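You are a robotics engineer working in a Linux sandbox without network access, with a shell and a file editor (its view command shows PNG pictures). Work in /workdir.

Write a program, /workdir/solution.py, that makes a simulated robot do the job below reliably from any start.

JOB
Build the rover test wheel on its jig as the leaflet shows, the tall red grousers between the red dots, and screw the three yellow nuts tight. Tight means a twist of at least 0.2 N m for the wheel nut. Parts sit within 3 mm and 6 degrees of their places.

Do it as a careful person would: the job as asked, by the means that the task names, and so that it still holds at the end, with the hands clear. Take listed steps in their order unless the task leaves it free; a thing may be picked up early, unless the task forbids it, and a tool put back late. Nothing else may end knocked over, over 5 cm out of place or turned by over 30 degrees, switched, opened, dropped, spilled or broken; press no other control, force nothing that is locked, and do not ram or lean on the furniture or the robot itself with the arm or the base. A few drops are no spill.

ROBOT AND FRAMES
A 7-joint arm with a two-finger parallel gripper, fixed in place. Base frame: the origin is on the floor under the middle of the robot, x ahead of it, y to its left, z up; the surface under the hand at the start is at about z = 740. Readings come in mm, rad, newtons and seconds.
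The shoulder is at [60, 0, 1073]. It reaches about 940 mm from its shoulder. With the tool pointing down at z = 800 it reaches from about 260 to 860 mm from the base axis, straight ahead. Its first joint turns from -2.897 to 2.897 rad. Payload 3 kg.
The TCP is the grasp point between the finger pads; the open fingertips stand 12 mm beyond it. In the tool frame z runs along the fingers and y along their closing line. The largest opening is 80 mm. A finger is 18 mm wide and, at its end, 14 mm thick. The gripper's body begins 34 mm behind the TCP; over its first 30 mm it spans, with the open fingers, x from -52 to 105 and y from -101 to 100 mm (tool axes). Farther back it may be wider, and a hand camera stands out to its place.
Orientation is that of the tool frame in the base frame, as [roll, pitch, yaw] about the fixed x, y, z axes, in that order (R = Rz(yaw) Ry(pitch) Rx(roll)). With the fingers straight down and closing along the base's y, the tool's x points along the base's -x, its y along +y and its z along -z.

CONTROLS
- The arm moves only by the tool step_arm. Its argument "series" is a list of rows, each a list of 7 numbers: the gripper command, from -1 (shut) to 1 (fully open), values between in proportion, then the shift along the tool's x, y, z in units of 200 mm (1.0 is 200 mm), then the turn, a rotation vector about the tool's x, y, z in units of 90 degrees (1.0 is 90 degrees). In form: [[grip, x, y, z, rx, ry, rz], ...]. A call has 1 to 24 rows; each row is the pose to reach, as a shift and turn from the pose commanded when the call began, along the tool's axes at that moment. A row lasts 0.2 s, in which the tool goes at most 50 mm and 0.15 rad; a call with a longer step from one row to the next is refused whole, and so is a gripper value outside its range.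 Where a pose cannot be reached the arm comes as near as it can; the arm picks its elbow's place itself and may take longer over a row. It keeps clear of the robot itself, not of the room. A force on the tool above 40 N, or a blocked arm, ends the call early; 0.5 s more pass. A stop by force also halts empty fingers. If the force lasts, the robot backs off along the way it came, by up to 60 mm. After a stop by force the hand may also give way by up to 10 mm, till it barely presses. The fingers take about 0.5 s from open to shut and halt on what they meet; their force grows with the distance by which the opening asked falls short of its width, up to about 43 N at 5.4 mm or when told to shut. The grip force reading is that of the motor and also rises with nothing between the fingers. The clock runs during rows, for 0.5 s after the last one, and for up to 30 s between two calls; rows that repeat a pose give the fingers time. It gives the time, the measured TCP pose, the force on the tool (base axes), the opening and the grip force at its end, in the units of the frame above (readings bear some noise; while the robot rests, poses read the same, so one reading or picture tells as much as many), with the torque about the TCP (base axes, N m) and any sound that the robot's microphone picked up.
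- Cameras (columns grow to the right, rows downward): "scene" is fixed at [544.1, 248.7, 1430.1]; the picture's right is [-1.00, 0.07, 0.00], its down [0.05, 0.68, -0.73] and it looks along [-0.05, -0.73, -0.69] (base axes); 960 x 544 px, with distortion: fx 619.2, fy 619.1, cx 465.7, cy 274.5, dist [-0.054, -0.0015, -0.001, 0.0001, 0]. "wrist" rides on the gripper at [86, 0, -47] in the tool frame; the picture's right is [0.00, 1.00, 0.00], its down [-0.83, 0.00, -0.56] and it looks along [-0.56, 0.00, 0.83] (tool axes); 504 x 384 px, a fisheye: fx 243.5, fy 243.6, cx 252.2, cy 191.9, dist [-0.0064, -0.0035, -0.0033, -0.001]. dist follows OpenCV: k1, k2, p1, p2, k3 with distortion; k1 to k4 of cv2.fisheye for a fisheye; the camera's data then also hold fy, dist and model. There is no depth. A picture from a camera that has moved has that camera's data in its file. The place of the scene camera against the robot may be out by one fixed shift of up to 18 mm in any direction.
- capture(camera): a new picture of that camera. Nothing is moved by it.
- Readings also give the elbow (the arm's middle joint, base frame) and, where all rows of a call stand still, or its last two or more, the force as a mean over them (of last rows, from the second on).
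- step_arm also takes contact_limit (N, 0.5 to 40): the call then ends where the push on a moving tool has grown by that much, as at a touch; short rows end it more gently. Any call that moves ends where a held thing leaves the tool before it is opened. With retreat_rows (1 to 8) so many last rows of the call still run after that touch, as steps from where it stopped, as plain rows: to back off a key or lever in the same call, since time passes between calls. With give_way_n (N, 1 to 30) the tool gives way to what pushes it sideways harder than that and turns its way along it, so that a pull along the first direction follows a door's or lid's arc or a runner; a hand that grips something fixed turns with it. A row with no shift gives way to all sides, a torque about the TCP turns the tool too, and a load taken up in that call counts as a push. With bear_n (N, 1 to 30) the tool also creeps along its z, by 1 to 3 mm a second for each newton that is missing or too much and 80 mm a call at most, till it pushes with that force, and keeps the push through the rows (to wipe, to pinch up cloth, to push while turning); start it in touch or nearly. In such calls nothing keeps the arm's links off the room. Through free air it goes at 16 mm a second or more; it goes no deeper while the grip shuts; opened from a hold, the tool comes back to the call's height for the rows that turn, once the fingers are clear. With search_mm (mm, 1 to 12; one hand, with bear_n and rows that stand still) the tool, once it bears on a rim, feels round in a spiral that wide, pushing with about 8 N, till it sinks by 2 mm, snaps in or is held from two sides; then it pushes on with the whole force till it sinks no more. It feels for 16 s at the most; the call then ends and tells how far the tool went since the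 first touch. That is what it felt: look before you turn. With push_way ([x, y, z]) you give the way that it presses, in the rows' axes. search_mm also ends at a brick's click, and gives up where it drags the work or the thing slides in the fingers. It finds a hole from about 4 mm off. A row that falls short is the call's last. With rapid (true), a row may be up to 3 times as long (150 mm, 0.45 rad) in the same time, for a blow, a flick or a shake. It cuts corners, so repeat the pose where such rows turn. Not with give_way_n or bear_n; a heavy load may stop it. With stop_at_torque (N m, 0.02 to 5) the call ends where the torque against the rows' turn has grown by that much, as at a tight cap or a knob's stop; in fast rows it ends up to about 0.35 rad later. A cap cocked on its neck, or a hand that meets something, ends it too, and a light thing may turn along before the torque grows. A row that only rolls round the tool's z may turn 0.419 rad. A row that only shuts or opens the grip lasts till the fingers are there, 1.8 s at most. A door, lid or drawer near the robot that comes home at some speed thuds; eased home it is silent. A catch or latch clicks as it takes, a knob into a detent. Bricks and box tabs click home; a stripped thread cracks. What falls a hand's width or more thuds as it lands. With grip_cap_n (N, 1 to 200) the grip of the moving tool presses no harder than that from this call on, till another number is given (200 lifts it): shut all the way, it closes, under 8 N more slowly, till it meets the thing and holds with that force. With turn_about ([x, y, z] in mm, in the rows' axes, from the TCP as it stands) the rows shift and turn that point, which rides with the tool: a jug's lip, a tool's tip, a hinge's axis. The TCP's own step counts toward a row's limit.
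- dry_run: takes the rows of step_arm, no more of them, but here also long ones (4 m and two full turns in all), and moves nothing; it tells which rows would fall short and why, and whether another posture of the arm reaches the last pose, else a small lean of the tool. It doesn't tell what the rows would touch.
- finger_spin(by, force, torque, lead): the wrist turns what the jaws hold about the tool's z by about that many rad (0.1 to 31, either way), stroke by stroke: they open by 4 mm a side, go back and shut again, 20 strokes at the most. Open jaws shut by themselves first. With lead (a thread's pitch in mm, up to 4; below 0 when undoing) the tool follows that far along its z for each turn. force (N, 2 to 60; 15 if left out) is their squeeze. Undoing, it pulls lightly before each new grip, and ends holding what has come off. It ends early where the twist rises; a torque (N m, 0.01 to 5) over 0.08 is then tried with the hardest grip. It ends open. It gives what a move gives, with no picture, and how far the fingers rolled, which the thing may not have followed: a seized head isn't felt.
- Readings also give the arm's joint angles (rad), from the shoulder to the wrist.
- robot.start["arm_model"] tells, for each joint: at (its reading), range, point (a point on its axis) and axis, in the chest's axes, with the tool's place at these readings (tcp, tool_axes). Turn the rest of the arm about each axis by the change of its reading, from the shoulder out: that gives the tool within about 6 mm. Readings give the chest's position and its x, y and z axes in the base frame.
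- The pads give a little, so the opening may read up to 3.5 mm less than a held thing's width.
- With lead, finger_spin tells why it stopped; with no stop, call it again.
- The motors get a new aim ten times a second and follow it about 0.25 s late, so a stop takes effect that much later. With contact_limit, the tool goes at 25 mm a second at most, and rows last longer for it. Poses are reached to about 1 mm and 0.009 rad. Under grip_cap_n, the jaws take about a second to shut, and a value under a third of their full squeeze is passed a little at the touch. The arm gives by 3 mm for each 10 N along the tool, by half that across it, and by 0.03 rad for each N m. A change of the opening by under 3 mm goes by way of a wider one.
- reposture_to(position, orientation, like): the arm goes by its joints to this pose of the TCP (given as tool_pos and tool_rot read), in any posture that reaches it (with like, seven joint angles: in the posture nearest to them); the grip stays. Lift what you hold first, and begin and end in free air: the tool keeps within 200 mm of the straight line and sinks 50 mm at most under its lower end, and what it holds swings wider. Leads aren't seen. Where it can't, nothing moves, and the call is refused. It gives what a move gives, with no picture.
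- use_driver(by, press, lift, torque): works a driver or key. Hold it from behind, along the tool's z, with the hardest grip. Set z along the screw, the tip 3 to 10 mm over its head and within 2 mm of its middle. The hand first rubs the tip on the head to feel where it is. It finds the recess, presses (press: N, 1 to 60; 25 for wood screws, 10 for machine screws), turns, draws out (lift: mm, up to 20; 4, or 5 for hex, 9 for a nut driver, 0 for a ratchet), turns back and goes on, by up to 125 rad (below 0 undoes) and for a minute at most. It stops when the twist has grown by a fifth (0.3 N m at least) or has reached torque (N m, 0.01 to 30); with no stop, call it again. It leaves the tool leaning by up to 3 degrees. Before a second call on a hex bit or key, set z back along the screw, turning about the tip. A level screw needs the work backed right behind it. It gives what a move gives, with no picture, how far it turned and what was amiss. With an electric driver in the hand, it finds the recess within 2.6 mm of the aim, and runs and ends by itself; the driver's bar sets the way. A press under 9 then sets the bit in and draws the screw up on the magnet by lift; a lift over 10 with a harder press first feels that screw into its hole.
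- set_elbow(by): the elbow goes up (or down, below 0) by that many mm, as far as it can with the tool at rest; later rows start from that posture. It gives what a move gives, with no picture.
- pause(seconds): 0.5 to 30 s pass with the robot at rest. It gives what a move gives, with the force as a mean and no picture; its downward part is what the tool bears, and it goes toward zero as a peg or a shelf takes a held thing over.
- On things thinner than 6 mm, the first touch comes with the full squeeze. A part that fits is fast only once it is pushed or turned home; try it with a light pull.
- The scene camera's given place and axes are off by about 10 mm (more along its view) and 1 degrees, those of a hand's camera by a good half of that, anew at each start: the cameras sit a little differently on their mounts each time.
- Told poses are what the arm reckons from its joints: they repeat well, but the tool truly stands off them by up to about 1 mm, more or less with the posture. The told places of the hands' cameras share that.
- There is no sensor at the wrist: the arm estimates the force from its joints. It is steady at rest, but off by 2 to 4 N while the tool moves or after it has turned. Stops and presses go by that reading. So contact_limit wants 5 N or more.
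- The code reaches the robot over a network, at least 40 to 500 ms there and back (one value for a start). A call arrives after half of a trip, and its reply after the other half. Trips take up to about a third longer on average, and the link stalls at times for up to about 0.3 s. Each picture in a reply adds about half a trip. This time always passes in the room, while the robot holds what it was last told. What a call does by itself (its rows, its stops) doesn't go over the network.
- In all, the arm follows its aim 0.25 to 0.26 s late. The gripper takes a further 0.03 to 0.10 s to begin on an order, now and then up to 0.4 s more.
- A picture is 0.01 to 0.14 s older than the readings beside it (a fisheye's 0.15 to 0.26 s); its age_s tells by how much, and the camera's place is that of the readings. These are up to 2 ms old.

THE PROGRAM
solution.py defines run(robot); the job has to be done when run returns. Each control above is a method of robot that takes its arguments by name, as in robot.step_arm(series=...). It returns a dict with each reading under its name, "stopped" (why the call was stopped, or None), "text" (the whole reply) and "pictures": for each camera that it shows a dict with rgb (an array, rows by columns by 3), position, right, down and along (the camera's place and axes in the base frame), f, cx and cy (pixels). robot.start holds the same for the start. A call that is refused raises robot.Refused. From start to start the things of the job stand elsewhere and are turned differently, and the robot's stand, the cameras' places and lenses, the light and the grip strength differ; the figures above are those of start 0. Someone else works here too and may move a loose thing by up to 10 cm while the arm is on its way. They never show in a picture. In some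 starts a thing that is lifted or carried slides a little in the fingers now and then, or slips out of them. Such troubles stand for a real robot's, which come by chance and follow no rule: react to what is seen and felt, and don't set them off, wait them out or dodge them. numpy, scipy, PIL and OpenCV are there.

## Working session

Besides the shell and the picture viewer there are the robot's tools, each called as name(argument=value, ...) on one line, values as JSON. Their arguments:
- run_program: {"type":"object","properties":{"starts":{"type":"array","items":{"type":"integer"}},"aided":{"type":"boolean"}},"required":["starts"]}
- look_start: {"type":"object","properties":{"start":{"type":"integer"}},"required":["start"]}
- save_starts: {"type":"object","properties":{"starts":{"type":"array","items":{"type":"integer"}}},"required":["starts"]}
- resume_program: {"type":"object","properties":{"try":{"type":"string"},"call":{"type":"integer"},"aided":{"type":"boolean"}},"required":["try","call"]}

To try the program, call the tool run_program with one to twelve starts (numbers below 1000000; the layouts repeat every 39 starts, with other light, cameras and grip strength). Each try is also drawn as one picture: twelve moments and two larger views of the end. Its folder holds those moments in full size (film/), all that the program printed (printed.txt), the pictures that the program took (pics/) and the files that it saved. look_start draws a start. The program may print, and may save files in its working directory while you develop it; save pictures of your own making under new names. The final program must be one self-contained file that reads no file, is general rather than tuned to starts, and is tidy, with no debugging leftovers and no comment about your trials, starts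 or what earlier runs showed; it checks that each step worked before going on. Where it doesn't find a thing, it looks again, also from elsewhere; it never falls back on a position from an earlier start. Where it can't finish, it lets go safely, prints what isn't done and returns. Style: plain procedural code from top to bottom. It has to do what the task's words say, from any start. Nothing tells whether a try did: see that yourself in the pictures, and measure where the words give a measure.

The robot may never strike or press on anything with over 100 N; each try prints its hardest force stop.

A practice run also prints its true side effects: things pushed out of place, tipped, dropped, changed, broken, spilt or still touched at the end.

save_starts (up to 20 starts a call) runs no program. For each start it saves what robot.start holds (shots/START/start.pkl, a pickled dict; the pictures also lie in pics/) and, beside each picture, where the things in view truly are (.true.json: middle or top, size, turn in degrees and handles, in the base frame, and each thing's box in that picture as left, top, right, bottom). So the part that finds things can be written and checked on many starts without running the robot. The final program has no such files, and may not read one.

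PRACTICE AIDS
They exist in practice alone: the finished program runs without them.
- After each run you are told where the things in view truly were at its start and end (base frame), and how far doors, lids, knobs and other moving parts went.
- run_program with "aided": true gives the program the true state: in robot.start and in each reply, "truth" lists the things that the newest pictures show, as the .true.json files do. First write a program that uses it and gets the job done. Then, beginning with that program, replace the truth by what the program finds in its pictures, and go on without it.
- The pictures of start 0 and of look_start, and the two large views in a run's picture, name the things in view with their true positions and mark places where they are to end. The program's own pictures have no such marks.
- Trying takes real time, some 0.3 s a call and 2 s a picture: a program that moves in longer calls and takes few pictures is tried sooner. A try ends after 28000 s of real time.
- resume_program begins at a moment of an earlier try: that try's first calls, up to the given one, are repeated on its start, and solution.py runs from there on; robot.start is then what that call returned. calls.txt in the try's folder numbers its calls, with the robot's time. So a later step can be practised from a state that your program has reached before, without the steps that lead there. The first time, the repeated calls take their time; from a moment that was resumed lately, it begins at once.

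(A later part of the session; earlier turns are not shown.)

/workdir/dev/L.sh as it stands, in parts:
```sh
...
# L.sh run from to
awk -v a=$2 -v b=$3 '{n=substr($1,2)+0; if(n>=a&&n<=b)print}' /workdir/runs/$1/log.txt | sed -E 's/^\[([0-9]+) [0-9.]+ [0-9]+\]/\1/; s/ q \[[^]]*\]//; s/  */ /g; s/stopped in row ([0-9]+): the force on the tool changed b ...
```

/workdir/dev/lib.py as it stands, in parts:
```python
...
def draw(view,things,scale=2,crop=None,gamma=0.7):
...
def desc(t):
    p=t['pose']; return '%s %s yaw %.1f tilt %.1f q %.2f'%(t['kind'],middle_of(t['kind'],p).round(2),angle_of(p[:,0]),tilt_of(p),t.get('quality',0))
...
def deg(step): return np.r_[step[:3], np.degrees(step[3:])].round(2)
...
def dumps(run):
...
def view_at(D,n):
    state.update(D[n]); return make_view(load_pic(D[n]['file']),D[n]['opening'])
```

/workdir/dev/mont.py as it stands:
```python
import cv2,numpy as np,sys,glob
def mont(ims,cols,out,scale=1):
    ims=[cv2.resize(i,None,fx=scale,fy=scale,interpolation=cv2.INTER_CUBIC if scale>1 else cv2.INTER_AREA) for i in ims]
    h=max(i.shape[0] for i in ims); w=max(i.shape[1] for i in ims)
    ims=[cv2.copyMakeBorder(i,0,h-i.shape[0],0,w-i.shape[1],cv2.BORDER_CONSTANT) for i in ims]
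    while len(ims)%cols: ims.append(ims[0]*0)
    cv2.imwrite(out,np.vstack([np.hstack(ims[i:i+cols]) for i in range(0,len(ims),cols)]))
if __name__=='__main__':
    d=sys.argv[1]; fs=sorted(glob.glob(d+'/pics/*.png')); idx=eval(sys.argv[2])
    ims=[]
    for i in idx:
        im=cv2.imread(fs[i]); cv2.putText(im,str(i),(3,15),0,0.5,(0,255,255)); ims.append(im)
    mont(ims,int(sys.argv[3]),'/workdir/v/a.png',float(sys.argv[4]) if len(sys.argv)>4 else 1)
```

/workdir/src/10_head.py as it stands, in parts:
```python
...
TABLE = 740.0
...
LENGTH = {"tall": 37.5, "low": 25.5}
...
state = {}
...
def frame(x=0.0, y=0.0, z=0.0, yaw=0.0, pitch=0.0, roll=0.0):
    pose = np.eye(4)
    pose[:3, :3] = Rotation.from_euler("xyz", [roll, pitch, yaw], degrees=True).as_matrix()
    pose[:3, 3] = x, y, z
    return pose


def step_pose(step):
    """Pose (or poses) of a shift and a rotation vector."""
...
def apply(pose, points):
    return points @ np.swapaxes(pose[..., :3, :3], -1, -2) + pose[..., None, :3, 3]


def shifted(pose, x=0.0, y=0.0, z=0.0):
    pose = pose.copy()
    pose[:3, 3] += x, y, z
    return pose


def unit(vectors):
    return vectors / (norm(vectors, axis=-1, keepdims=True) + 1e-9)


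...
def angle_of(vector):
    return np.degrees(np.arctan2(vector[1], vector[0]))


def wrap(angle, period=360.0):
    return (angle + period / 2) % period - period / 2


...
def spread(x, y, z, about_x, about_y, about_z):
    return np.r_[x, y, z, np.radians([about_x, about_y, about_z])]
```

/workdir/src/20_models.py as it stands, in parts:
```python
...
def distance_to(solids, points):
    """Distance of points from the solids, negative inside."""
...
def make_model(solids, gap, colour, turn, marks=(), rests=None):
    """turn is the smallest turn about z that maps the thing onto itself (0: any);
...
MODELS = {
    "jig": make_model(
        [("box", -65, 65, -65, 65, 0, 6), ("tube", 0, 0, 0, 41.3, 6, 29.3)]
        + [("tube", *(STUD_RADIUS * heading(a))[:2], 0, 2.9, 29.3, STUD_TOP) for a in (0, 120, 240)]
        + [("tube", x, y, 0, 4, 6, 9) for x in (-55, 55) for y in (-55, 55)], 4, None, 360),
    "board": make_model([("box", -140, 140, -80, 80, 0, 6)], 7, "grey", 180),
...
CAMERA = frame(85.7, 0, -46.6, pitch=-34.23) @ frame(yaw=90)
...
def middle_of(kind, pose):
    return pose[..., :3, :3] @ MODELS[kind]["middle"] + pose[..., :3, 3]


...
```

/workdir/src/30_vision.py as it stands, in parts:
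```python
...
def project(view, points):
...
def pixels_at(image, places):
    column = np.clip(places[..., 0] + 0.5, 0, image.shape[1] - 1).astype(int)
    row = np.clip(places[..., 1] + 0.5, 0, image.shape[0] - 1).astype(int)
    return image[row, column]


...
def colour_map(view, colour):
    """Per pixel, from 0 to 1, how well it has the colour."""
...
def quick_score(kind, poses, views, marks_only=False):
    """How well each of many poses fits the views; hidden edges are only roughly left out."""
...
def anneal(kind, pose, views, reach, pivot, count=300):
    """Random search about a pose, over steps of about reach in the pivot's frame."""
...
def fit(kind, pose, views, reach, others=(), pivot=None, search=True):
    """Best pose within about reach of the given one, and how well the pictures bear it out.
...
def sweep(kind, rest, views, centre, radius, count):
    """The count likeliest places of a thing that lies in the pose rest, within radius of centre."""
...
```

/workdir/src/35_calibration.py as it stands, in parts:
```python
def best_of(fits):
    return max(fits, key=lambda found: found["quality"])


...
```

View /tmp/a.png

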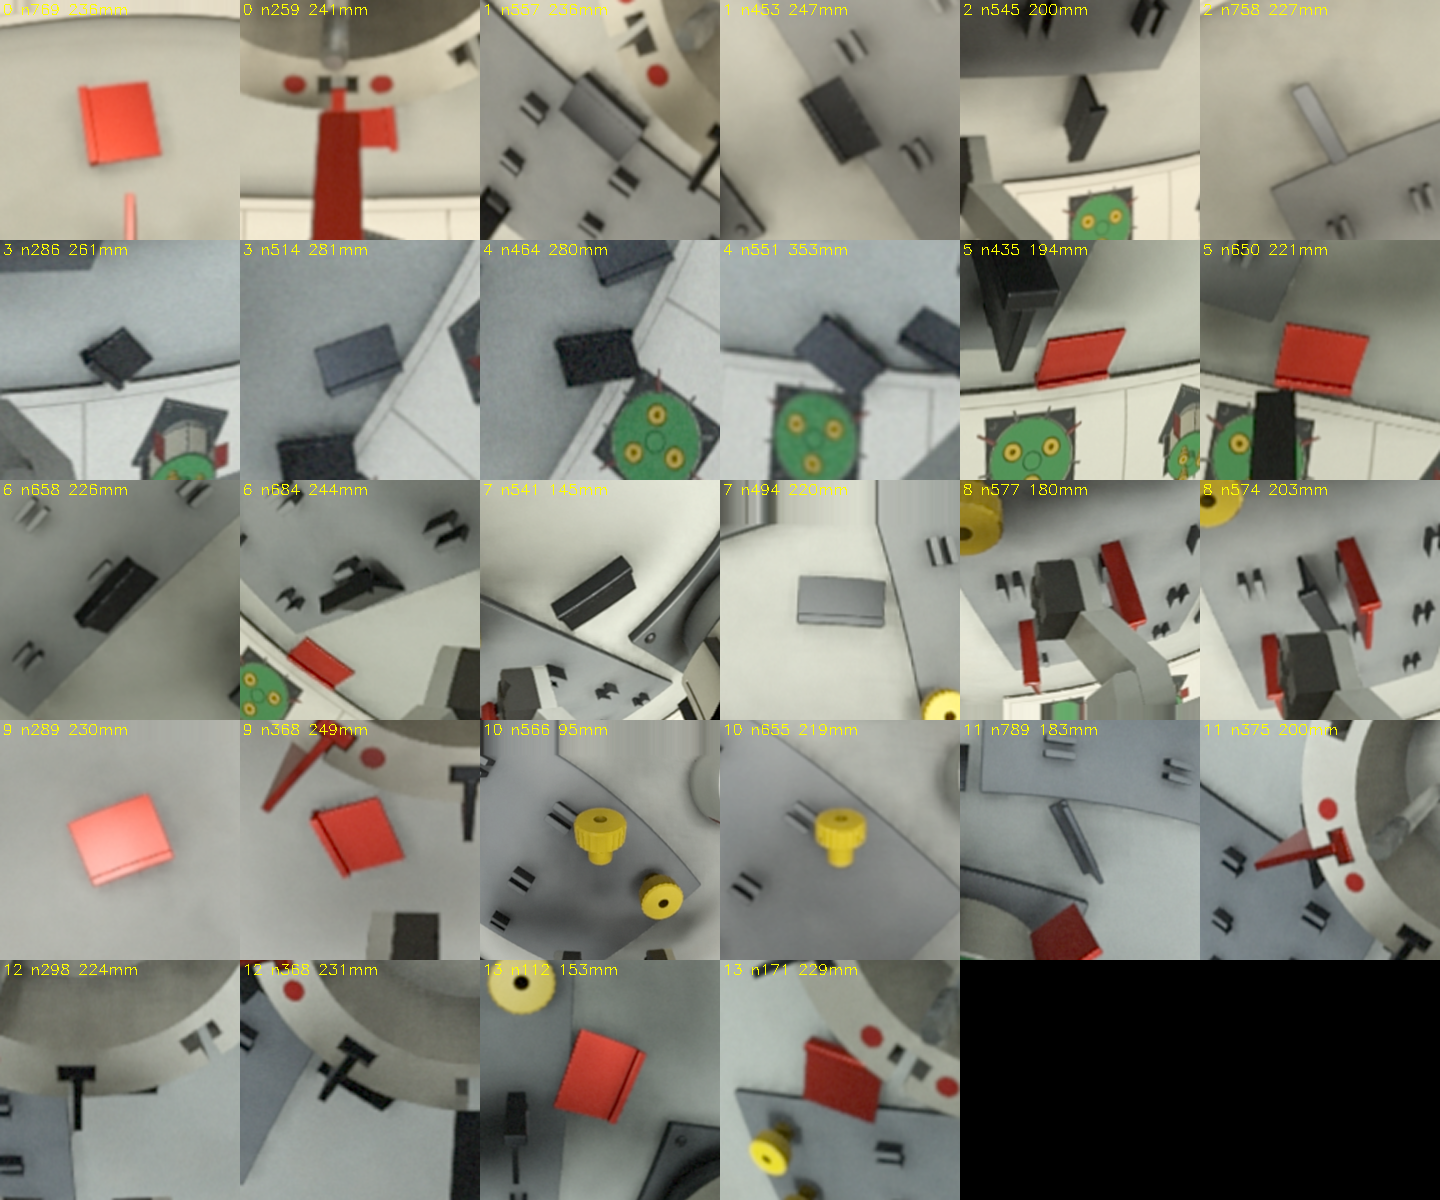

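```bash
cd /workdir/dev && cat > t18.py <<'E'
from lib import *
C=pickle.load(open('cases.pkl','rb'))
DD={}
out=[]
slant=np.radians(22); spot=CAMERA[:3,3]+250*np.array([-np.sin(slant),0,np.cos(slant)])
for i,c in enumerate(C):
    D=DD.get(c['run']) or dumps(c['run']); DD[c['run']]=D
    P=np.array(c['t']['centre'])
    ns=[n for n in D if n>=c['ns'][0] and n<=c['ns'][-1]]
    tri=[]
    for k in range(len(ns)-2):
        T=[D[n]['tool'] for n in ns[k:k+3]]
        if not all(D[n]['opening']>75 for n in ns[k:k+3]): continue
        y=[angle_of(-t[:,0]) for t in T]
        if abs(wrap(y[1]-y[0]-110))<3 and abs(wrap(y[2]-y[1]-110))<3:
            place=apply(T[2],spot)[0]
            tri.append((norm((place-P)[:2]),ns[k:k+3],place))
    use=[t for t in tri if t[0]<140][:3]
    print(i,[(round(t[0]),t[1]) for t in use])
    for t in use: out.append(dict(i=i,run=c['run'],t=c['t'],ns=t[1],place=t[2],D={n:D[n] for n in t[1]}))
pickle.dump(out,open('cases2.pkl','wb'))
tiles=[]
done=set()
for c in out:
    if 'low' not in c['t']['name'] or c['i'] in done: continue
    done.add(c['i'])
    for n in c['ns']:
        v=view_at(c['D'],n)
        im=(255*(v['image'][...,::-1]/255)**0.7).astype(np.uint8)
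        m=np.dstack([(colour_map(v,'black')*255).astype(np.uint8)]*3)
        u=project(v,np.array(c['t']['centre'])).astype(int).tolist()
        cv2.circle(m,u,35,(0,0,255),2)
        tiles+= [cv2.resize(x,None,fx=.5,fy=.5,interpolation=cv2.INTER_AREA) for x in (im,m)]
cv2.imwrite('/tmp/a.png',np.vstack([np.hstack(tiles[i:i+6]) for i in range(0,len(tiles),6)]))
E
python3 t18.py
```

```text
0 [(81, [106, 109, 112]), (116, [289, 292, 295]), (138, [407, 410, 413])]
1 [(113, [407, 410, 413]), (59, [447, 450, 453]), (111, [482, 485, 488])]
2 [(60, [482, 485, 488]), (64, [532, 535, 538]), (60, [560, 563, 566])]
3 [(129, [203, 206, 209]), (129, [273, 276, 279]), (129, [351, 354, 357])]
4 [(138, [464, 467, 470]), (120, [514, 517, 520])]
5 [(108, [93, 96, 99]), (118, [143, 146, 149]), (107, [171, 174, 177])]
6 [(11, [655, 658, 661]), (115, [756, 759, 762])]
7 [(23, [375, 378, 381]), (89, [415, 418, 421]), (135, [425, 428, 431])]
8 [(79, [458, 461, 464]), (4, [498, 501, 504])]
9 [(116, [206, 209, 212]), (86, [226, 229, 232]), (116, [236, 239, 242])]
10 [(60, [571, 574, 577]), (124, [611, 614, 617]), (60, [649, 652, 655])]
11 [(49, [152, 155, 158]), (103, [192, 195, 198]), (95, [202, 205, 208])]
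12 [(78, [224, 227, 230]), (57, [274, 277, 280]), (77, [301, 304, 307])]
13 [(95, [89, 91, 93])]
```

View /tmp/a.png

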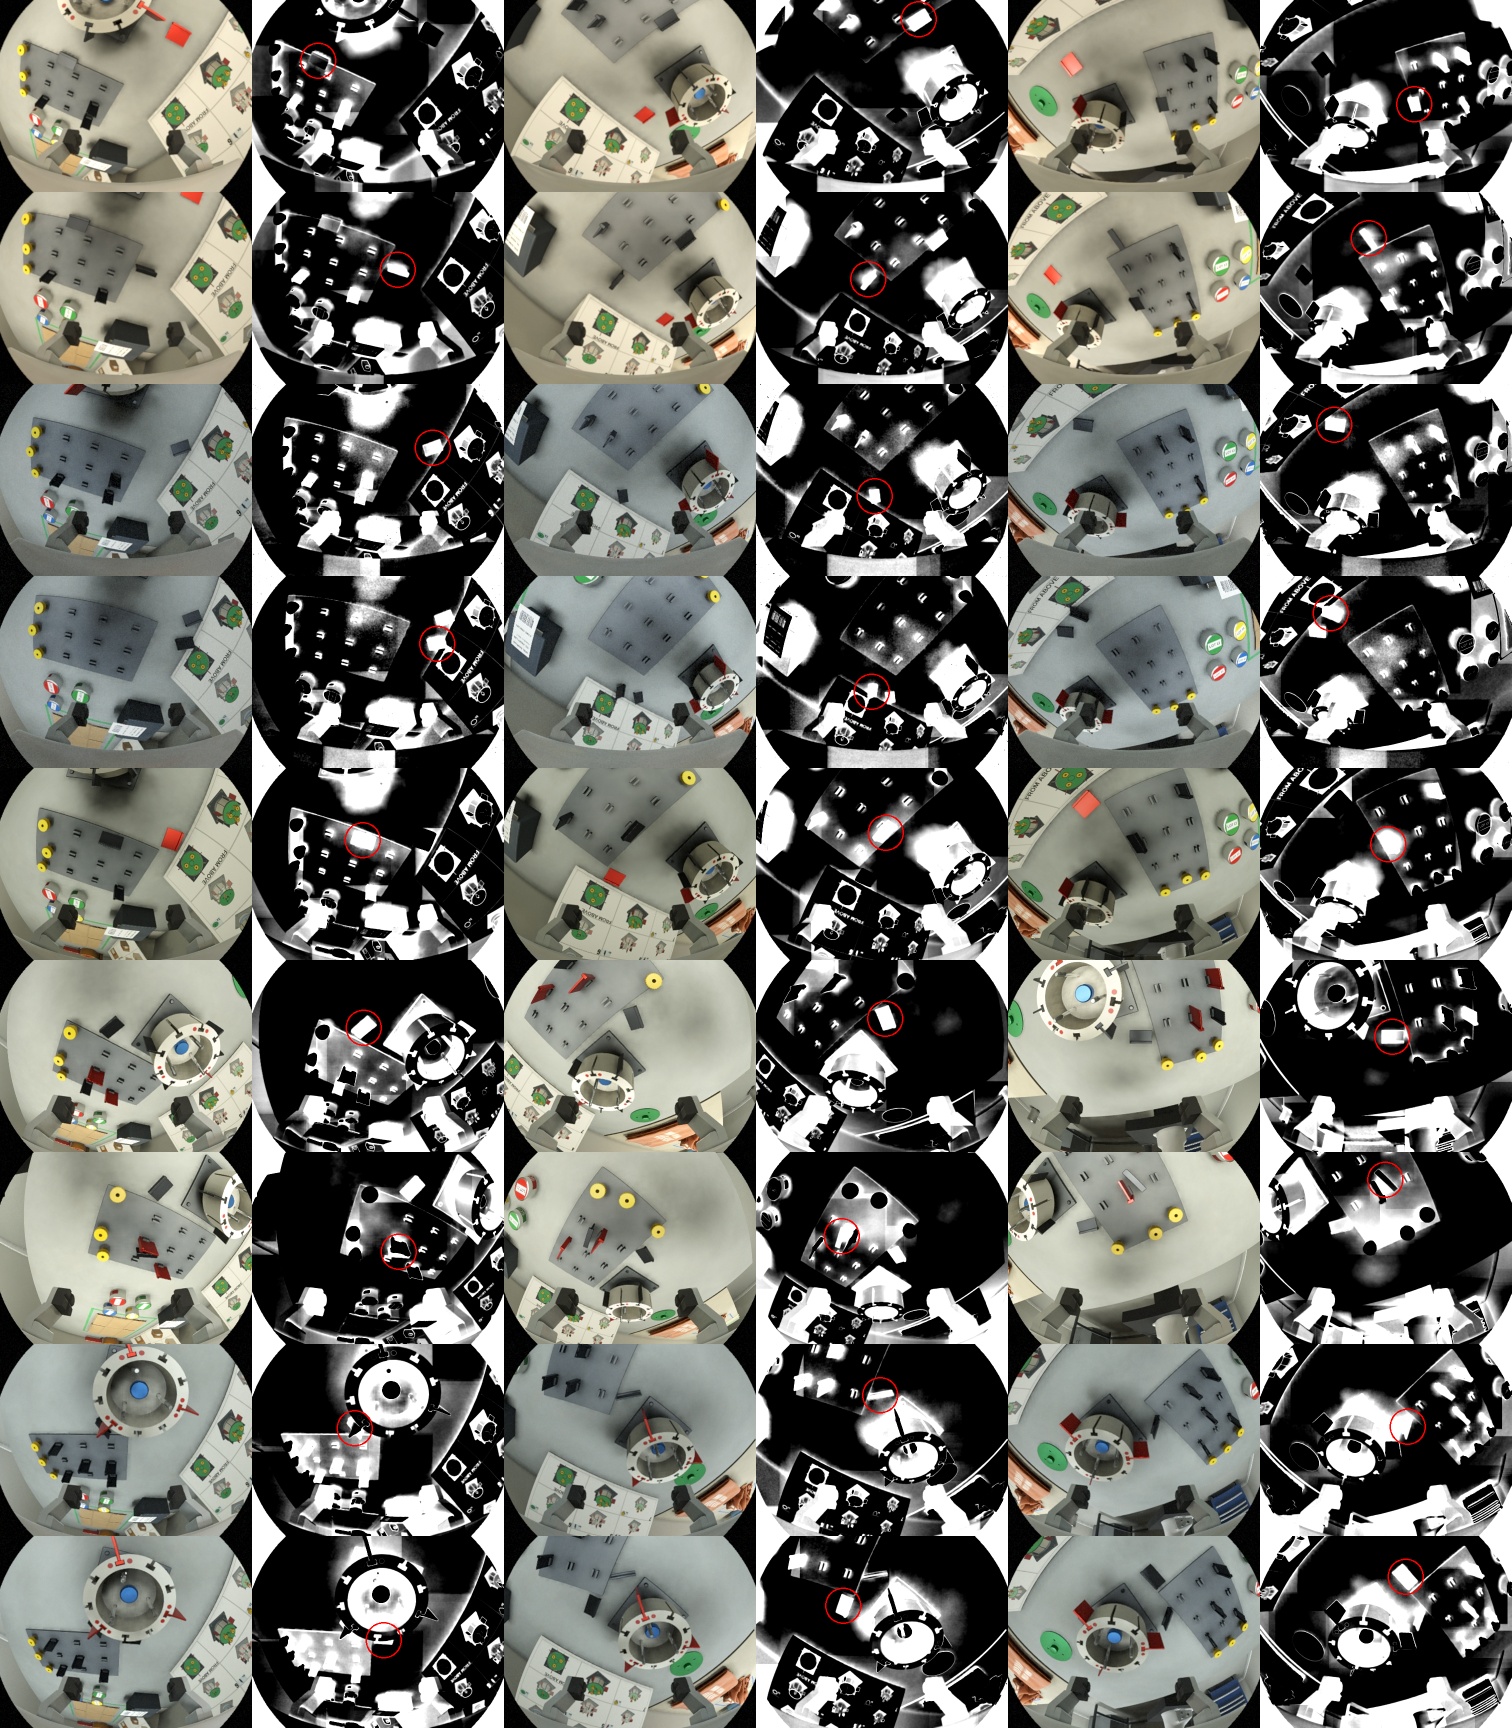

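```bash
cd /workdir/dev && cat > t19.py <<'E'
from lib import *
C=pickle.load(open('cases2.pkl','rb'))
def without(view, things):
    covered = np.zeros(view["free"].shape, np.uint8)
    for thing in things:
        points = apply(thing["pose"], MODELS[thing["kind"]]["skin"])
        if thing["kind"] in ("jig","board"): points = points[points[:, 2] > TABLE + 6.5]
        column, row = np.clip(project(view, points) + 0.5, 0, np.array(covered.shape[::-1]) - 1).astype(int).T
        covered[row, column] = 1
    return dict(view, free=view["free"] * (1 - cv2.dilate(covered, np.ones((5, 5), np.uint8))))
def lying(kind, pose):
    return shifted(pose, z=-apply(pose, MODELS[kind]['hull'])[:,2].min())
for k in LENGTH: MODELS[k]['rests']=[np.eye(4)]+[lying(k,frame(pitch=p,roll=90)) for p in (7,-10,-30,-90)]
MODELS['nut']['rests']=[lying('nut',frame(pitch=p)) for p in (0,68,90,180)]
def scour(kind, views, centre, radius):
    t0=time.time()
    poses=[p for rest in MODELS[kind]['rests'] for h in (0,6) for p in sweep(kind, shifted(rest,z=h), views, centre, radius, 3)]
    t1=time.time()
    sc=quick_score(kind,np.array(poses),views)
    fits=[]
    for k in np.argsort(-sc)[:10]:
        f=fit(kind,poses[k],views,spread(3,3,3,8,8,8)); f['k']=k; f['qs']=quick_score(kind,f['pose'][None],views)[0]
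        fits.append(f)
    return fits,t1-t0,time.time()-t1
tiles=[]
for c in C:
    kind={'l':'low','t':'tall','w':'nut'}[c['t']['name'][0]]
    views=[view_at(c['D'],n) for n in c['ns']]
    views=[without(v,state['things']) for v in views]
    fits,a,b=scour(kind,views,c['place'],150)
    trues=[np.array(t['centre']) for n in c['ns'] for t in c['D'][n]['truth'] if t['name']==c['t']['name']]
    good=[f for f in fits if norm(middle_of(kind,f['pose'])-c['t']['centre'])<3]
    bad=[f for f in fits if min(norm(middle_of(kind,f['pose'])-t) for t in trues)>=3]
    print(c['i'],c['t']['centre'],'%.1f %.1f'%(a,b),len(good),good and (desc(best_of(good)),'%.2f'%best_of(good)['qs']),'| bad',bad and (desc(best_of(bad)),'%.2f'%best_of(bad)['qs']),flush=True)
E
python3 t19.py
```

```text
0 [571.0, 676.0, 743.0] 2.4 2.9 5 ('tall [570.15 675.92 742.5 ] yaw -35.9 tilt 88.7 q 0.60', '1.06') | bad ('tall [558.8  681.58 761.58] yaw -43.6 tilt 87.9 q 0.29', '0.71')
0 [571.0, 676.0, 743.0] 2.4 3.0 4 ('tall [570.35 676.18 741.47] yaw -36.2 tilt 89.6 q 0.67', '1.09') | bad ('tall [569.3  669.99 750.01] yaw 145.0 tilt 93.1 q 0.40', '0.89')
0 [571.0, 676.0, 743.0] 2.4 3.0 5 ('tall [570.53 676.15 742.22] yaw -35.7 tilt 88.8 q 0.65', '1.08') | bad ('tall [573.   671.78 748.49] yaw 144.3 tilt 92.2 q 0.41', '1.03')
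1 [561.0, 442.0, 748.0] 2.0 3.0 3 ('low [560.67 441.67 746.56] yaw -46.3 tilt 89.4 q 0.61', '0.92') | bad ('low [537.31 543.8  750.94] yaw 134.1 tilt 80.6 q 0.37', '0.83')
1 [561.0, 442.0, 748.0] 2.1 2.8 4 ('low [560.53 441.6  746.54] yaw -45.1 tilt 89.5 q 0.54', '1.02') | bad ('low [494.44 496.36 752.74] yaw -47.1 tilt 90.7 q 0.50', '0.94')
1 [561.0, 442.0, 748.0] 1.8 2.9 1 ('low [560.9  441.99 747.53] yaw -47.6 tilt 93.3 q 0.54', '0.95') | bad ('low [559.56 442.44 745.04] yaw -46.0 tilt 90.8 q 0.56', '0.97')
2 [702.0, 531.0, 753.0] 2.0 2.9 0 [] | bad ('low [559.56 442.44 745.04] yaw -46.0 tilt 90.8 q 0.56', '0.97')
2 [702.0, 531.0, 753.0] 1.9 2.6 0 [] | bad ('low [503.85 516.25 751.5 ] yaw 134.3 tilt 89.9 q 0.52', '0.86')
2 [702.0, 531.0, 753.0] 1.8 2.6 0 [] | bad ('low [559.41 442.18 745.09] yaw -45.8 tilt 90.5 q 0.58', '0.96')
3 [709.0, 596.0, 744.0] 1.8 2.6 3 ('low [709.18 595.62 742.98] yaw -177.3 tilt 90.8 q 0.60', '0.96') | bad ('low [579.16 548.28 752.88] yaw 146.2 tilt 84.8 q 0.42', '0.94')
3 [709.0, 596.0, 744.0] 1.7 2.6 3 ('low [709.13 595.61 743.23] yaw -177.3 tilt 90.8 q 0.61', '0.95') | bad ('low [576.86 550.54 751.13] yaw -168.7 tilt 88.3 q 0.46', '0.91')
3 [709.0, 596.0, 744.0] 1.8 2.9 3 ('low [709.09 595.88 742.53] yaw -177.2 tilt 90.8 q 0.62', '0.98') | bad ('low [533.15 474.88 751.22] yaw 134.7 tilt 86.5 q 0.47', '0.82')
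4 [757.0, 560.0, 752.0] 1.9 2.8 1 ('low [755.57 559.97 752.7 ] yaw -13.7 tilt 91.6 q 0.45', '0.95') | bad ('low [573.22 506.67 750.38] yaw 134.8 tilt 88.8 q 0.54', '0.80')
4 [757.0, 560.0, 752.0] 1.9 2.7 0 [] | bad ('low [753.   561.29 747.51] yaw -10.8 tilt 93.2 q 0.47', '1.03')
5 [761.0, 529.0, 743.0] 2.2 2.8 4 ('tall [760.69 530.04 741.02] yaw -129.7 tilt 91.2 q 0.66', '1.08') | bad ('tall [780.23 553.45 752.54] yaw 50.9 tilt 89.4 q 0.58', '1.01')
5 [761.0, 529.0, 743.0] 2.2 2.8 4 ('tall [760.72 529.64 741.55] yaw -129.7 tilt 91.6 q 0.66', '1.11') | bad ('tall [758.29 525.52 743.67] yaw 50.3 tilt 85.7 q 0.54', '1.00')
5 [761.0, 529.0, 743.0] 2.2 2.9 4 ('tall [760.53 529.74 741.16] yaw -129.6 tilt 90.9 q 0.67', '1.08') | bad ('tall [779.41 552.67 756.26] yaw 51.0 tilt 88.9 q 0.56', '0.91')
6 [702.0, 418.0, 755.0] 2.0 2.9 1 ('low [703.13 417.77 752.39] yaw -46.9 tilt 89.2 q 0.47', '0.93') | bad ('low [700.9  420.41 745.03] yaw -46.8 tilt 93.8 q 0.52', '1.03')
6 [702.0, 418.0, 755.0] 2.0 2.9 0 [] | bad ('low [701.56 420.12 744.37] yaw -46.8 tilt 89.3 q 0.54', '0.97')
7 [620.0, 11.0, 744.0] 1.9 2.8 6 ('low [619.13  10.68 742.4 ] yaw -17.5 tilt 90.2 q 0.65', '1.04') | bad ('low [693.3    9.91 746.11] yaw 94.7 tilt 72.7 q 0.43', '0.77')
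7 [620.0, 11.0, 744.0] 1.8 2.7 3 ('low [618.75  10.56 743.1 ] yaw -16.7 tilt 90.6 q 0.64', '1.12') | bad ('low [672.68  56.58 751.9 ] yaw -176.2 tilt 89.1 q 0.46', '1.02')
7 [620.0, 11.0, 744.0] 1.9 2.7 1 ('low [619.5   11.24 741.99] yaw -16.8 tilt 88.0 q 0.60', '0.91') | bad ('low [718.41   1.64 751.66] yaw -85.4 tilt 89.0 q 0.46', '1.00')
8 [650.0, -116.0, 759.0] 1.7 2.7 0 [] | bad ('low [719.99   2.36 750.77] yaw -84.8 tilt 89.5 q 0.46', '0.97')
8 [650.0, -116.0, 759.0] 1.9 2.9 0 [] | bad ('low [726.63   0.73 752.32] yaw -89.4 tilt 89.7 q 0.47', '1.06')
9 [-13.0, 558.0, 743.0] 2.2 2.9 4 ('tall [-13.47 558.88 742.49] yaw -4.0 tilt 92.0 q 0.62', '1.11') | bad ('tall [ -9.66 559.86 747.69] yaw 178.6 tilt 79.5 q 0.35', '1.00')
9 [-13.0, 558.0, 743.0] 2.3 2.8 4 ('tall [-12.58 557.88 741.13] yaw -4.5 tilt 89.0 q 0.61', '1.06') | bad ('tall [-16.66 558.88 747.54] yaw -3.3 tilt 88.5 q 0.41', '0.94')
9 [-13.0, 558.0, 743.0] 2.3 2.8 5 ('tall [-11.91 559.24 742.  ] yaw -4.4 tilt 88.5 q 0.64', '1.09') | bad ('tall [ -8.03 555.79 747.75] yaw 177.1 tilt 92.6 q 0.43', '0.99')
10 [369.0, 631.0, 757.0] 1.2 2.6 3 ('nut [369.12 630.79 756.69] yaw 19.0 tilt 68.8 q 0.55', '0.98') | bad ('nut [381.35 643.15 745.14] yaw -160.9 tilt 85.5 q 0.26', '0.63')
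10 [369.0, 631.0, 757.0] 1.2 2.5 3 ('nut [369.43 629.96 756.12] yaw 45.9 tilt 69.1 q 0.50', '0.91') | bad ('nut [367.53 628.34 756.66] yaw 40.9 tilt 79.7 q 0.41', '0.90')
10 [369.0, 631.0, 757.0] 1.3 2.7 3 ('nut [369.28 630.79 756.32] yaw 66.6 tilt 69.6 q 0.57', '1.02') | bad ('nut [381.24 643.21 744.84] yaw -157.2 tilt 85.3 q 0.29', '0.62')
11 [361.0, -620.0, 753.0] 1.9 2.8 2 ('low [ 361.47 -619.56  752.03] yaw 66.5 tilt 88.8 q 0.58', '1.08') | bad ('low [ 437.28 -639.1   748.65] yaw 45.3 tilt 90.3 q 0.60', '0.62')
11 [361.0, -620.0, 753.0] 2.0 2.9 2 ('low [ 361.11 -618.94  753.1 ] yaw -35.5 tilt 90.4 q 0.60', '1.07') | bad ('low [ 403.1  -550.69  751.28] yaw 137.9 tilt 89.7 q 0.51', '0.97')
11 [361.0, -620.0, 753.0] 2.0 2.8 2 ('low [ 360.81 -620.12  752.67] yaw 74.0 tilt 89.8 q 0.54', '1.00') | bad ('low [ 403.36 -606.19  753.21] yaw 46.1 tilt 80.1 q 0.54', '0.85')
12 [411.0, -694.0, 744.0] 1.9 2.8 3 ('low [ 411.86 -693.17  741.98] yaw -124.6 tilt 89.2 q 0.65', '1.07') | bad ('low [ 411.57 -693.33  740.98] yaw -124.2 tilt 89.6 q 0.61', '1.06')
12 [411.0, -694.0, 744.0] 1.9 2.8 3 ('low [ 410.8  -693.74  741.54] yaw -124.5 tilt 90.5 q 0.61', '1.01') | bad ('low [ 477.09 -647.34  751.17] yaw 130.6 tilt 89.1 q 0.40', '0.89')
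12 [411.0, -694.0, 744.0] 1.9 2.7 4 ('low [ 411.83 -693.15  742.59] yaw -124.3 tilt 88.2 q 0.62', '1.03') | bad ('low [ 411.26 -693.53  740.75] yaw -123.9 tilt 87.3 q 0.62', '1.00')
13 [497.0, 350.0, 746.0] 2.2 2.7 3 ('tall [497.75 349.44 743.59] yaw -55.9 tilt 91.3 q 0.54', '1.07') | bad ('tall [497.82 349.38 742.78] yaw -55.9 tilt 92.3 q 0.55', '1.07')
```

```bash
cd /workdir/dev && cat > t19.py <<'E'
from lib import *
C=pickle.load(open('cases2.pkl','rb'))
def without(view, things, colour):
    covered = np.zeros(view["free"].shape, np.uint8)
    for thing in things:
        model=MODELS[thing["kind"]]
        points = apply(thing["pose"], model["skin"])
        if thing["kind"] in ("jig","board"):
            points = points[(points[:, 2] > thing['pose'][2,3] + 6.5) | (distance_to(model['solids'][:1], model['skin']*[1,1,0]+[0,0,3])>-0.5)]
        column, row = np.clip(project(view, points) + 0.5, 0, np.array(covered.shape[::-1]) - 1).astype(int).T
        covered[row, column] = 1
    clear=1 - cv2.dilate(covered, np.ones((5, 5), np.uint8))
    return dict(view, field=view["field"] * clear[...,None], **{colour:colour_map(view,colour)*clear})
def lying(kind, pose):
    return shifted(pose, z=-apply(pose, MODELS[kind]['hull'])[:,2].min())
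for k in LENGTH: MODELS[k]['rests']=[np.eye(4)]+[lying(k,frame(pitch=p,roll=90)) for p in (7,-10,-30,-90)]
MODELS['nut']['rests']=[lying('nut',frame(pitch=p)) for p in (0,68,90,180)]
def contrast(kind,pose,view):
    P=project(view,apply(pose,MODELS[kind]['hull'])).astype(np.float32)
    H=cv2.convexHull(P)[:,0]
    H=np.vstack([H,H[:1]]); s=np.r_[0,np.cumsum(norm(np.diff(H,axis=0),axis=1))]
    u=np.linspace(0,s[-1],61)
    Q=np.column_stack([np.interp(u,s,H[:,0]),np.interp(u,s,H[:,1])])
    N=unit(np.diff(Q,axis=0))[:,::-1]*[1,-1]; Q=(Q[1:]+Q[:-1])/2
    if (N*(Q-Q.mean(0))).sum()<0: N=-N
    V=np.log(cv2.GaussianBlur(view['image'],(0,0),0.7).max(2)+8)
    d=pixels_at(V,Q+2*N)-pixels_at(V,Q-2*N)
    return np.mean(np.clip(d/0.2,0,1)*(abs(pixels_at(view['field'],Q)).sum(1)>0)*pixels_at(view['free'],Q))
def scour(kind, views, centre, radius):
    t0=time.time()
    poses=[p for rest in MODELS[kind]['rests'] for h in (0,6) for p in sweep(kind, shifted(rest,z=h), views, centre, radius, 3)]
    t1=time.time()
    for k,p in enumerate(poses):
        pivot=frame(*middle_of(kind,p))
        poses[k]=pivot@step_pose(anneal(kind,p,views,spread(5,5,1,3,3,8),pivot,count=60))@inv(pivot)@p
    sc=quick_score(kind,np.array(poses),views)
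    fits=[]
    for k in np.argsort(-sc)[:10]:
        f=fit(kind,poses[k],views,spread(3,3,1,5,5,8),search=False); f['k']=k; f['qs']=quick_score(kind,f['pose'][None],views)[0]
        f['c']=np.mean([contrast(kind,f['pose'],v) for v in views])
        fits.append(f)
    return fits,t1-t0,time.time()-t1
tiles=[]
for c in C[int(sys.argv[1])::2]:
    kind={'l':'low','t':'tall','w':'nut'}[c['t']['name'][0]]
    if kind!='low': continue
    views=[view_at(c['D'],n) for n in c['ns']]
    views=[without(v,state['things'],MODELS[kind]['colour']) for v in views]
    fits,a,b=scour(kind,views,c['place'],150)
    trues=[np.array(t['centre']) for n in c['ns'] for t in c['D'][n]['truth'] if t['name']==c['t']['name']]
    good=[f for f in fits if norm(middle_of(kind,f['pose'])-c['t']['centre'])<10]
    bad=[f for f in fits if min(norm(middle_of(kind,f['pose'])-t) for t in trues)>=20]
    def sh(F):
        if not F: return None
        f=max(F,key=lambda f:f['c']*f['quality'])
        return '%s k%d q %.2f qs %.2f c %.2f'%((middle_of(kind,f['pose'])-c['t']['centre']).round(1),f['k']//3,max(g['quality'] for g in F),max(g['qs'] for g in F),max(g['c'] for g in F))
    print('%2d'%c['i'],'%.1f %.1f'%(a,b),len(good),sh(good),'| bad',sh(bad),flush=True)
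E
export OMP_NUM_THREADS=1; python3 t19.py 0 > /tmp/o0 & python3 t19.py 1 > /tmp/o1; wait; sort -n /tmp/o0 /tmp/o1
```

```text
 1 1.8 2.0 4 [0.3 0.  0.6] k5 q 0.50 qs 0.79 c 0.84 | bad None
 1 1.9 2.2 5 [-0.4 -0.4 -1.7] k4 q 0.54 qs 0.80 c 0.73 | bad [-4.3 95.   4.2] k8 q 0.19 qs 0.75 c 0.27
 1 1.9 2.2 6 [-0.6  0.1 -2.7] k2 q 0.47 qs 0.84 c 0.88 | bad [-85.7  69.3   4.2] k8 q 0.26 qs 0.92 c 0.43
 2 1.8 2.0 4 [-3.7  0.7  6.3] k9 q 0.39 qs 0.83 c 0.73 | bad [-146.8  -10.4   -8.7] k2 q 0.17 qs 0.70 c 0.32
 2 1.8 2.0 6 [-1.5  0.1  7.9] k9 q 0.42 qs 0.97 c 0.89 | bad None
 2 1.8 2.0 6 [-1.8  0.4  6.8] k9 q 0.42 qs 0.98 c 0.90 | bad None
 3 1.8 2.2 5 [ 0.1 -0.2 -1.1] k2 q 0.55 qs 0.96 c 0.87 | bad [-112.4 -113.7    5.2] k3 q 0.18 qs 0.67 c 0.35
 3 1.8 2.2 5 [ 0.2 -0.3 -1.2] k2 q 0.54 qs 0.92 c 0.88 | bad [-118.2 -112.9    0.1] k2 q 0.18 qs 0.69 c 0.32
 3 1.9 2.2 5 [ 0.   0.  -1.9] k2 q 0.58 qs 0.95 c 0.88 | bad [-110.9 -102.4   -1.5] k2 q 0.17 qs 0.66 c 0.31
 4 1.9 2.2 6 [-4.1  0.4 -0.3] k5 q 0.39 qs 0.91 c 0.62 | bad None
 4 1.9 2.3 4 [-1.2  0.9 -9.3] k2 q 0.32 qs 0.78 c 0.65 | bad [ 106.  -202.6    7.7] k9 q 0.27 qs 0.82 c 0.55
 6 1.8 2.2 6 [ 1.5 -0.5 -2.4] k6 q 0.29 qs 0.70 c 0.62 | bad [-73.3  29.9  -6.7] k3 q 0.16 qs 0.67 c 0.27
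 6 1.9 2.3 0 None | bad [  35.8 -229.8  -10.8] k2 q 0.28 qs 0.86 c 0.74
 7 1.8 2.2 5 [-1.3 -0.5 -0.9] k2 q 0.62 qs 1.10 c 0.96 | bad [69.3 73.8  7.8] k5 q 0.24 qs 0.74 c 0.28
 7 2.0 2.3 7 [-0.9 -0.4 -1.8] k2 q 0.61 qs 1.05 c 0.93 | bad [-21.7   6.2   1.6] k4 q 0.20 qs 0.60 c 0.20
 7 2.0 2.4 5 [-0.2 -1.5  0.4] k4 q 0.56 qs 0.90 c 0.71 | bad [74.4 13.6 14.8] k9 q 0.27 qs 0.90 c 0.39
 8 2.0 2.3 0 None | bad [ 47.6 136.7 -11. ] k6 q 0.30 qs 0.97 c 0.43
 8 2.1 2.3 2 [ 0.6 -7.6 -5.9] k8 q 0.31 qs 0.85 c 0.51 | bad [ 56.1 129.3  -9.1] k6 q 0.26 qs 0.92 c 0.25
11 1.7 1.9 4 [0.1 0.9 0.1] k8 q 0.54 qs 1.00 c 0.79 | bad [45.  59.7  1.2] k8 q 0.25 qs 0.82 c 0.38
11 2.0 2.3 2 [ 0.5  0.3 -0.5] k9 q 0.44 qs 0.86 c 0.71 | bad [ 51.6 -19.   -0.9] k8 q 0.10 qs 0.48 c 0.15
11 2.0 2.3 2 [-0.2 -0.  -0.4] k8 q 0.48 qs 0.92 c 0.73 | bad [-143.7 -211.5   -6.4] k4 q 0.26 qs 0.70 c 0.70
12 1.7 2.0 5 [-0.1  0.2 -2.4] k2 q 0.60 qs 1.00 c 0.88 | bad [-194.1 -137.     2.7] k4 q 0.29 qs 0.71 c 0.68
12 1.7 2.3 5 [ 0.5  0.5 -0.7] k4 q 0.46 qs 0.82 c 0.81 | bad None
12 1.9 2.2 5 [ 0.8  0.8 -1.4] k2 q 0.48 qs 0.79 c 0.77 | bad [-1.2  4.6 23.1] k1 q 0.26 qs 0.59 c 0.41
```

```bash
cd /workdir && for r in runs/018_* runs/019_*; do echo "== $r"; awk '/===== rim/{p=1} /===== tall/{p=0} p' $r/log.txt | awk '/ over /{p=1} p; / in \[/{p=0}' | sed -E 's/^\[([0-9]+) [0-9.]+ [0-9]+\]/\1/; s/ q \[[^]]*\]//; s/  */ /g; s/stopped in row ([0-9]+): the force on the tool changed by as much as was asked[^{]*/TOUCH r\1 /; s/, / /g' | cut -c1-130; done | head -80
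```

```text
== runs/018_start0
37 over [ 0.63 0.45 71.68] [0.11 0. 0.09] rise 0.0
38 . [495.6 -331.7 881.2] F [-0.4 -0.4 -3.6] op 16.9 42.8 
39 . [495.1 -331.9 821.7] F [1.0 -0.2 -1.5] op 16.9 43.0 
39 in [-0.33 -0.42 -0.32]
== runs/018_start13
== runs/018_start18
== runs/018_start2
39 over [-0.19 0.03 70.79] [-0.26 0.28 0.02] rise 0.0
40 . [525.6 483.4 883.7] F [0.2 -0.5 -2.0] op 16.7 42.1 
41 . [525.7 483.3 824.6] F [0.1 -2.4 -1.5] op 16.7 42.1 
41 in [0.21 0.05 0.49]
== runs/019_start1
52 over [-0.49 0.13 -0.18 -0.29 -0.17 -0.28] rise 0.0
53 . [497.4 510.2 883.5] F [1.6 -0.6 -2.6] op 16.8 36.4 
54 . [497.1 510.6 824.8] F [-0.4 0.8 -3.0] op 16.8 35.8 
54 in [-0.37 0.26 0.28]
== runs/019_start13
76 over [-0.71 -0.23 -0.31 -0.01 -0.14 0.35] rise 0.0
77 . [497.2 581.3 882.6] F [0.7 0.9 -2.2] op 17.1 25.4 
78 . [496.8 581.1 824.2] F [-0.4 1.0 -2.7] op 17.1 24.7 
78 in [-0.55 -0.44 0.3 ]
== runs/019_start15
52 over [-0.07 -0.37 0.09 -0.31 -0.02 -0.44] rise 0.0
53 . [532.8 546.8 881.6] F [0.2 -1.2 -1.8] op 16.9 35.7 
54 . [532.6 546.9 868.0] F [-0.4 -0.2 -3.7] op 16.9 35.1 TOUCH r6 
54 in [ 0.07 0.46 45.51]
59 over [ 0.49 -0.32 -0.08 -0.23 0.16 -0.42] rise 0.0
60 . [532.6 546.5 881.5] F [1.1 -0.3 -2.7] op 16.9 35.2 
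61 . [532.7 546.4 822.5] F [-1.8 0.7 -1.9] op 16.9 34.7 
61 in [ 0.11 -0.04 0.18]
== runs/019_start18
74 over [ 0.19 -0.34 0.26 0.21 0.11 0.04] rise 0.0
75 . [427.8 581.2 881.3] F [-0.3 -0.8 -3.3] op 16.9 22.0 
76 . [427.8 581.8 869.1] F [-0.3 -0.4 -1.1] op 17.2 22.3 TOUCH r6 
76 in [ 0.6 0.82 46.94]
81 over [ 0.24 -0.33 -0.01 0.09 -0.03 0.19] rise 0.0
82 . [427.3 581.0 880.5] F [-0.3 1.1 -2.5] op 16.9 21.8 
83 . [427.5 580.8 822.3] F [0.0 0.3 -2.5] op 16.9 22.1 
83 in [ 0.25 -0.17 0.51]
== runs/019_start24
52 over [ 0.1 -0.85 0.48 0.15 -0.2 -0.2 ] rise 0.0
53 . [763.6 108.0 888.5] F [1.0 0.2 -2.6] op 16.7 42.0 
54 . [763.8 108.5 830.6] F [-1.5 0.3 -2.6] op 16.7 42.2 
54 in [0.78 0.32 0.73]
== runs/019_start34
52 over [ 0.28 0.05 -0.08 0.16 0.29 0.41] rise 0.0
53 . [129.9 713.7 882.2] F [-0.8 -1.1 -3.1] op 16.9 23.9 
54 . [129.5 713.5 823.5] F [-0.3 0.0 -1.6] op 16.9 23.7 
54 in [-0.2 0.44 0.18]
== runs/019_start36
74 over [ 0.23 -0.1 -0.36 0.26 0.04 -0.13] rise 0.0
75 . [424.3 -544.5 882.8] F [0.7 -0.2 -2.6] op 16.9 29.3 
76 . [424.4 -543.6 824.0] F [-0.2 -1.0 -2.8] op 16.9 29.2 
76 in [-0.29 0.57 0.16]
== runs/019_start8
53 over [ 0.25 0.34 0.22 -0.19 -0.04 -0.04] rise 0.0
54 . [462.3 616.6 882.9] F [-1.0 0.5 -5.2] op 16.9 22.3 
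55 . [462.2 617.2 824.0] F [0.0 -0.1 -2.2] op 16.9 22.1 
55 in [ 0.17 0.37 -0.02]
```

```bash
cd /workdir/dev && cat > t20.py <<'E'
from lib import *
import re
sets=[];held=[]
for run in ['019_start1','019_start18','019_start24','019_start34','019_start36','019_start8','018_start0']:
    D=dumps(run)
    L=open(f'/workdir/runs/{run}/log.txt').read()
    ns=[int(m) for m in re.findall(r'\[(\d+) [^\]]*\] confirm nut',L)]
    for a,b in zip(ns,ns[1:]):
        if b-a<=4:
            vs=[view_at(D,a),view_at(D,b)]
            nut=min([t for t in state['things'] if t['kind']=='nut'],key=lambda t:norm(t['pose'][:2,3]-state['tool'][:2,3]))
            sets.append((vs,nut['pose']))
    for n,d in D.items():
        if d['held'] and d['held']['kind']=='nut' and d['opening']>20: held.append((view_at(D,n),d['hold']))
print(len(sets),len(held))
sets=sets[::2]; held=held[::2]
for R,r,h,H in [(12.8,7,14,26),(12.4,7,14,26),(12.4,6.7,14,26),(12.4,6.4,14,26),(12.1,6.7,14,26),(12.4,6.7,13,26),(12.4,6.7,15,26),(12.4,6.7,14,25.3),(12.4,6.7,14.5,25.5)]:
    MODELS['nut']=make_model([("tube", 0, 0, 3.1, r, 0, h), ("tube", 0, 0, 3.1, R, h, H)], 2, "yellow", 0)
    F=[fit('nut',p,vs,spread(2,2,2,.1,.1,0),search=False) for vs,p in sets]
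    G=[fit('nut',v['tool']@hd,[v],spread(1,.5,.7,.7,1.5,.7),pivot=v['tool'],search=False) for v,hd in held]
    print(R,r,h,H,'q %.3f'%np.median([f['quality'] for f in F]),np.median([f['pose'][2,3] for f in F]).round(2),'held q %.3f'%np.median([f['quality'] for f in G]),np.median([deg(f['step']) for f in G],axis=0))
cv2.imwrite('/tmp/a.png',np.vstack([np.hstack([draw(vs[1],[f],4,360) for (vs,p),f in list(zip(sets,F))[:4]]),np.hstack([draw(v,[f],4,360) for (v,p),f in list(zip(held,G))[:4]])]))
E
python3 t20.py
```

```text
19 24
12.8 7 14 26 q 0.567 743.73 held q 0.494 [-1.28 -0.03  0.07 -0.04  0.97  0.  ]
12.4 7 14 26 q 0.566 745.06 held q 0.612 [-1.32 -0.03  0.1   0.    0.84  0.  ]
12.4 6.7 14 26 q 0.572 745.14 held q 0.627 [-1.01  0.03  0.   -0.03  1.13  0.  ]
12.4 6.4 14 26 q 0.562 745.14 held q 0.598 [-0.7   0.1  -0.06 -0.04  1.41  0.  ]
12.1 6.7 14 26 q 0.586 745.39 held q 0.662 [-0.79  0.04 -0.08 -0.04  0.69  0.  ]
12.4 6.7 13 26 q 0.525 744.43 held q 0.495 [-0.72  0.07 -0.06 -0.04  1.02  0.  ]
12.4 6.7 15 26 q 0.580 745.28 held q 0.524 [-0.34  0.04 -0.05 -0.01  0.83  0.  ]
12.4 6.7 14 25.3 q 0.598 745.85 held q 0.643 [-0.1  -0.02 -0.76 -0.04  1.39  0.  ]
12.4 6.7 14.5 25.5 q 0.600 745.77 held q 0.564 [-0.1  -0.01 -0.59 -0.06  0.9   0.  ]
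```

View /tmp/a.png

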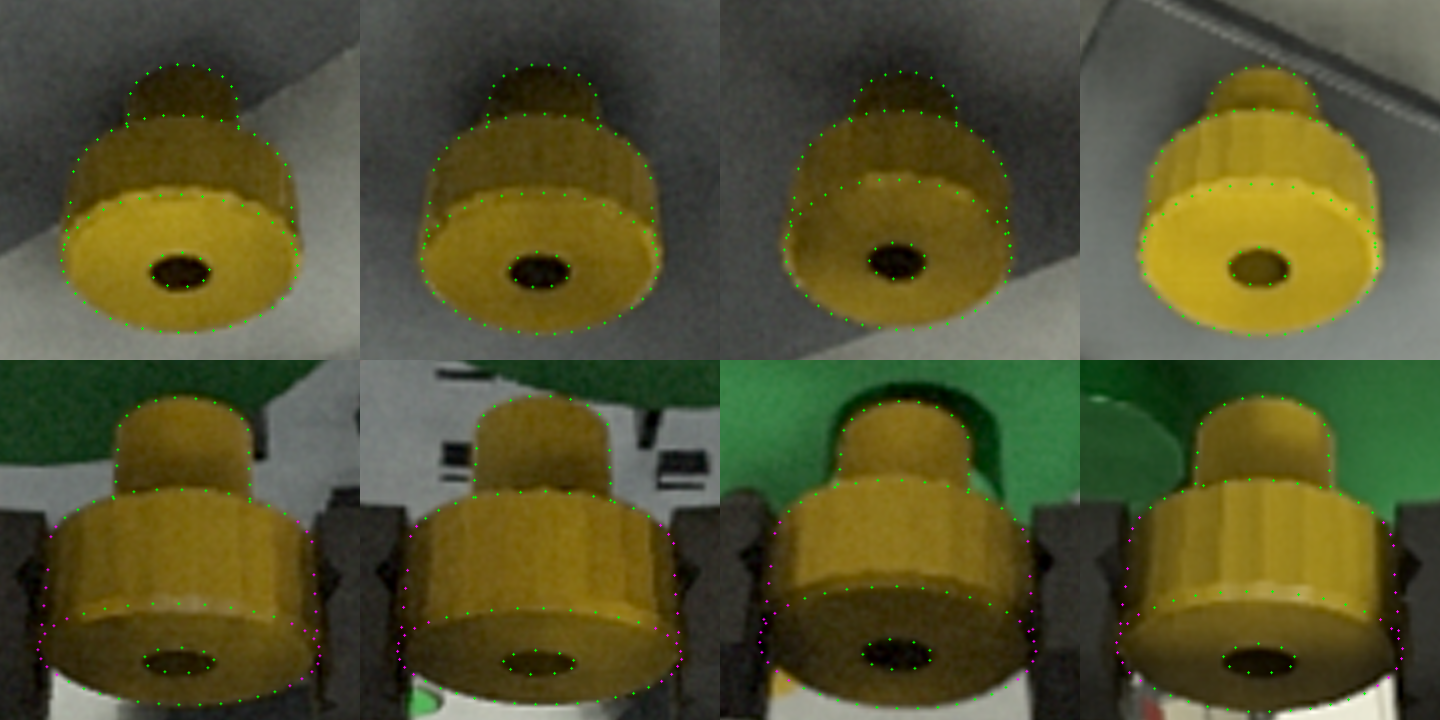

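```bash
cd /workdir/dev && sed -i 's/^for R,r,h,H in .*/for R,r,h,H in [(12.2,6.8,14.2,25.5),(12.2,6.6,14,25.5),(12.2,6.7,13.8,25.5),(12,6.7,14,25.7),(12.2,7,14,25.5),(12.2,6.7,14,25.2),(12.3,6.8,13.7,25.3)]:/' t20.py && python3 t20.py
```

```text
19 24
12.2 6.8 14.2 25.5 q 0.584 746.24 held q 0.631 [-0.15 -0.01 -0.59 -0.04  0.8   0.  ]
12.2 6.6 14 25.5 q 0.592 746.17 held q 0.664 [-0.17  0.01 -0.62 -0.04  1.11  0.  ]
12.2 6.7 13.8 25.5 q 0.599 746.04 held q 0.672 [-0.29  0.01 -0.56 -0.06  1.08  0.  ]
12 6.7 14 25.7 q 0.567 745.99 held q 0.683 [-0.23  0.01 -0.52 -0.08  0.65  0.  ]
12.2 7 14 25.5 q 0.589 746.09 held q 0.653 [-0.54 -0.02 -0.51 -0.03  0.69  0.  ]
12.2 6.7 14 25.2 q 0.579 746.56 held q 0.628 [ 0.11  0.01 -0.9  -0.03  1.08  0.  ]
12.3 6.8 13.7 25.3 q 0.595 746.07 held q 0.674 [-0.32  0.   -0.7  -0.04  1.25  0.  ]
```

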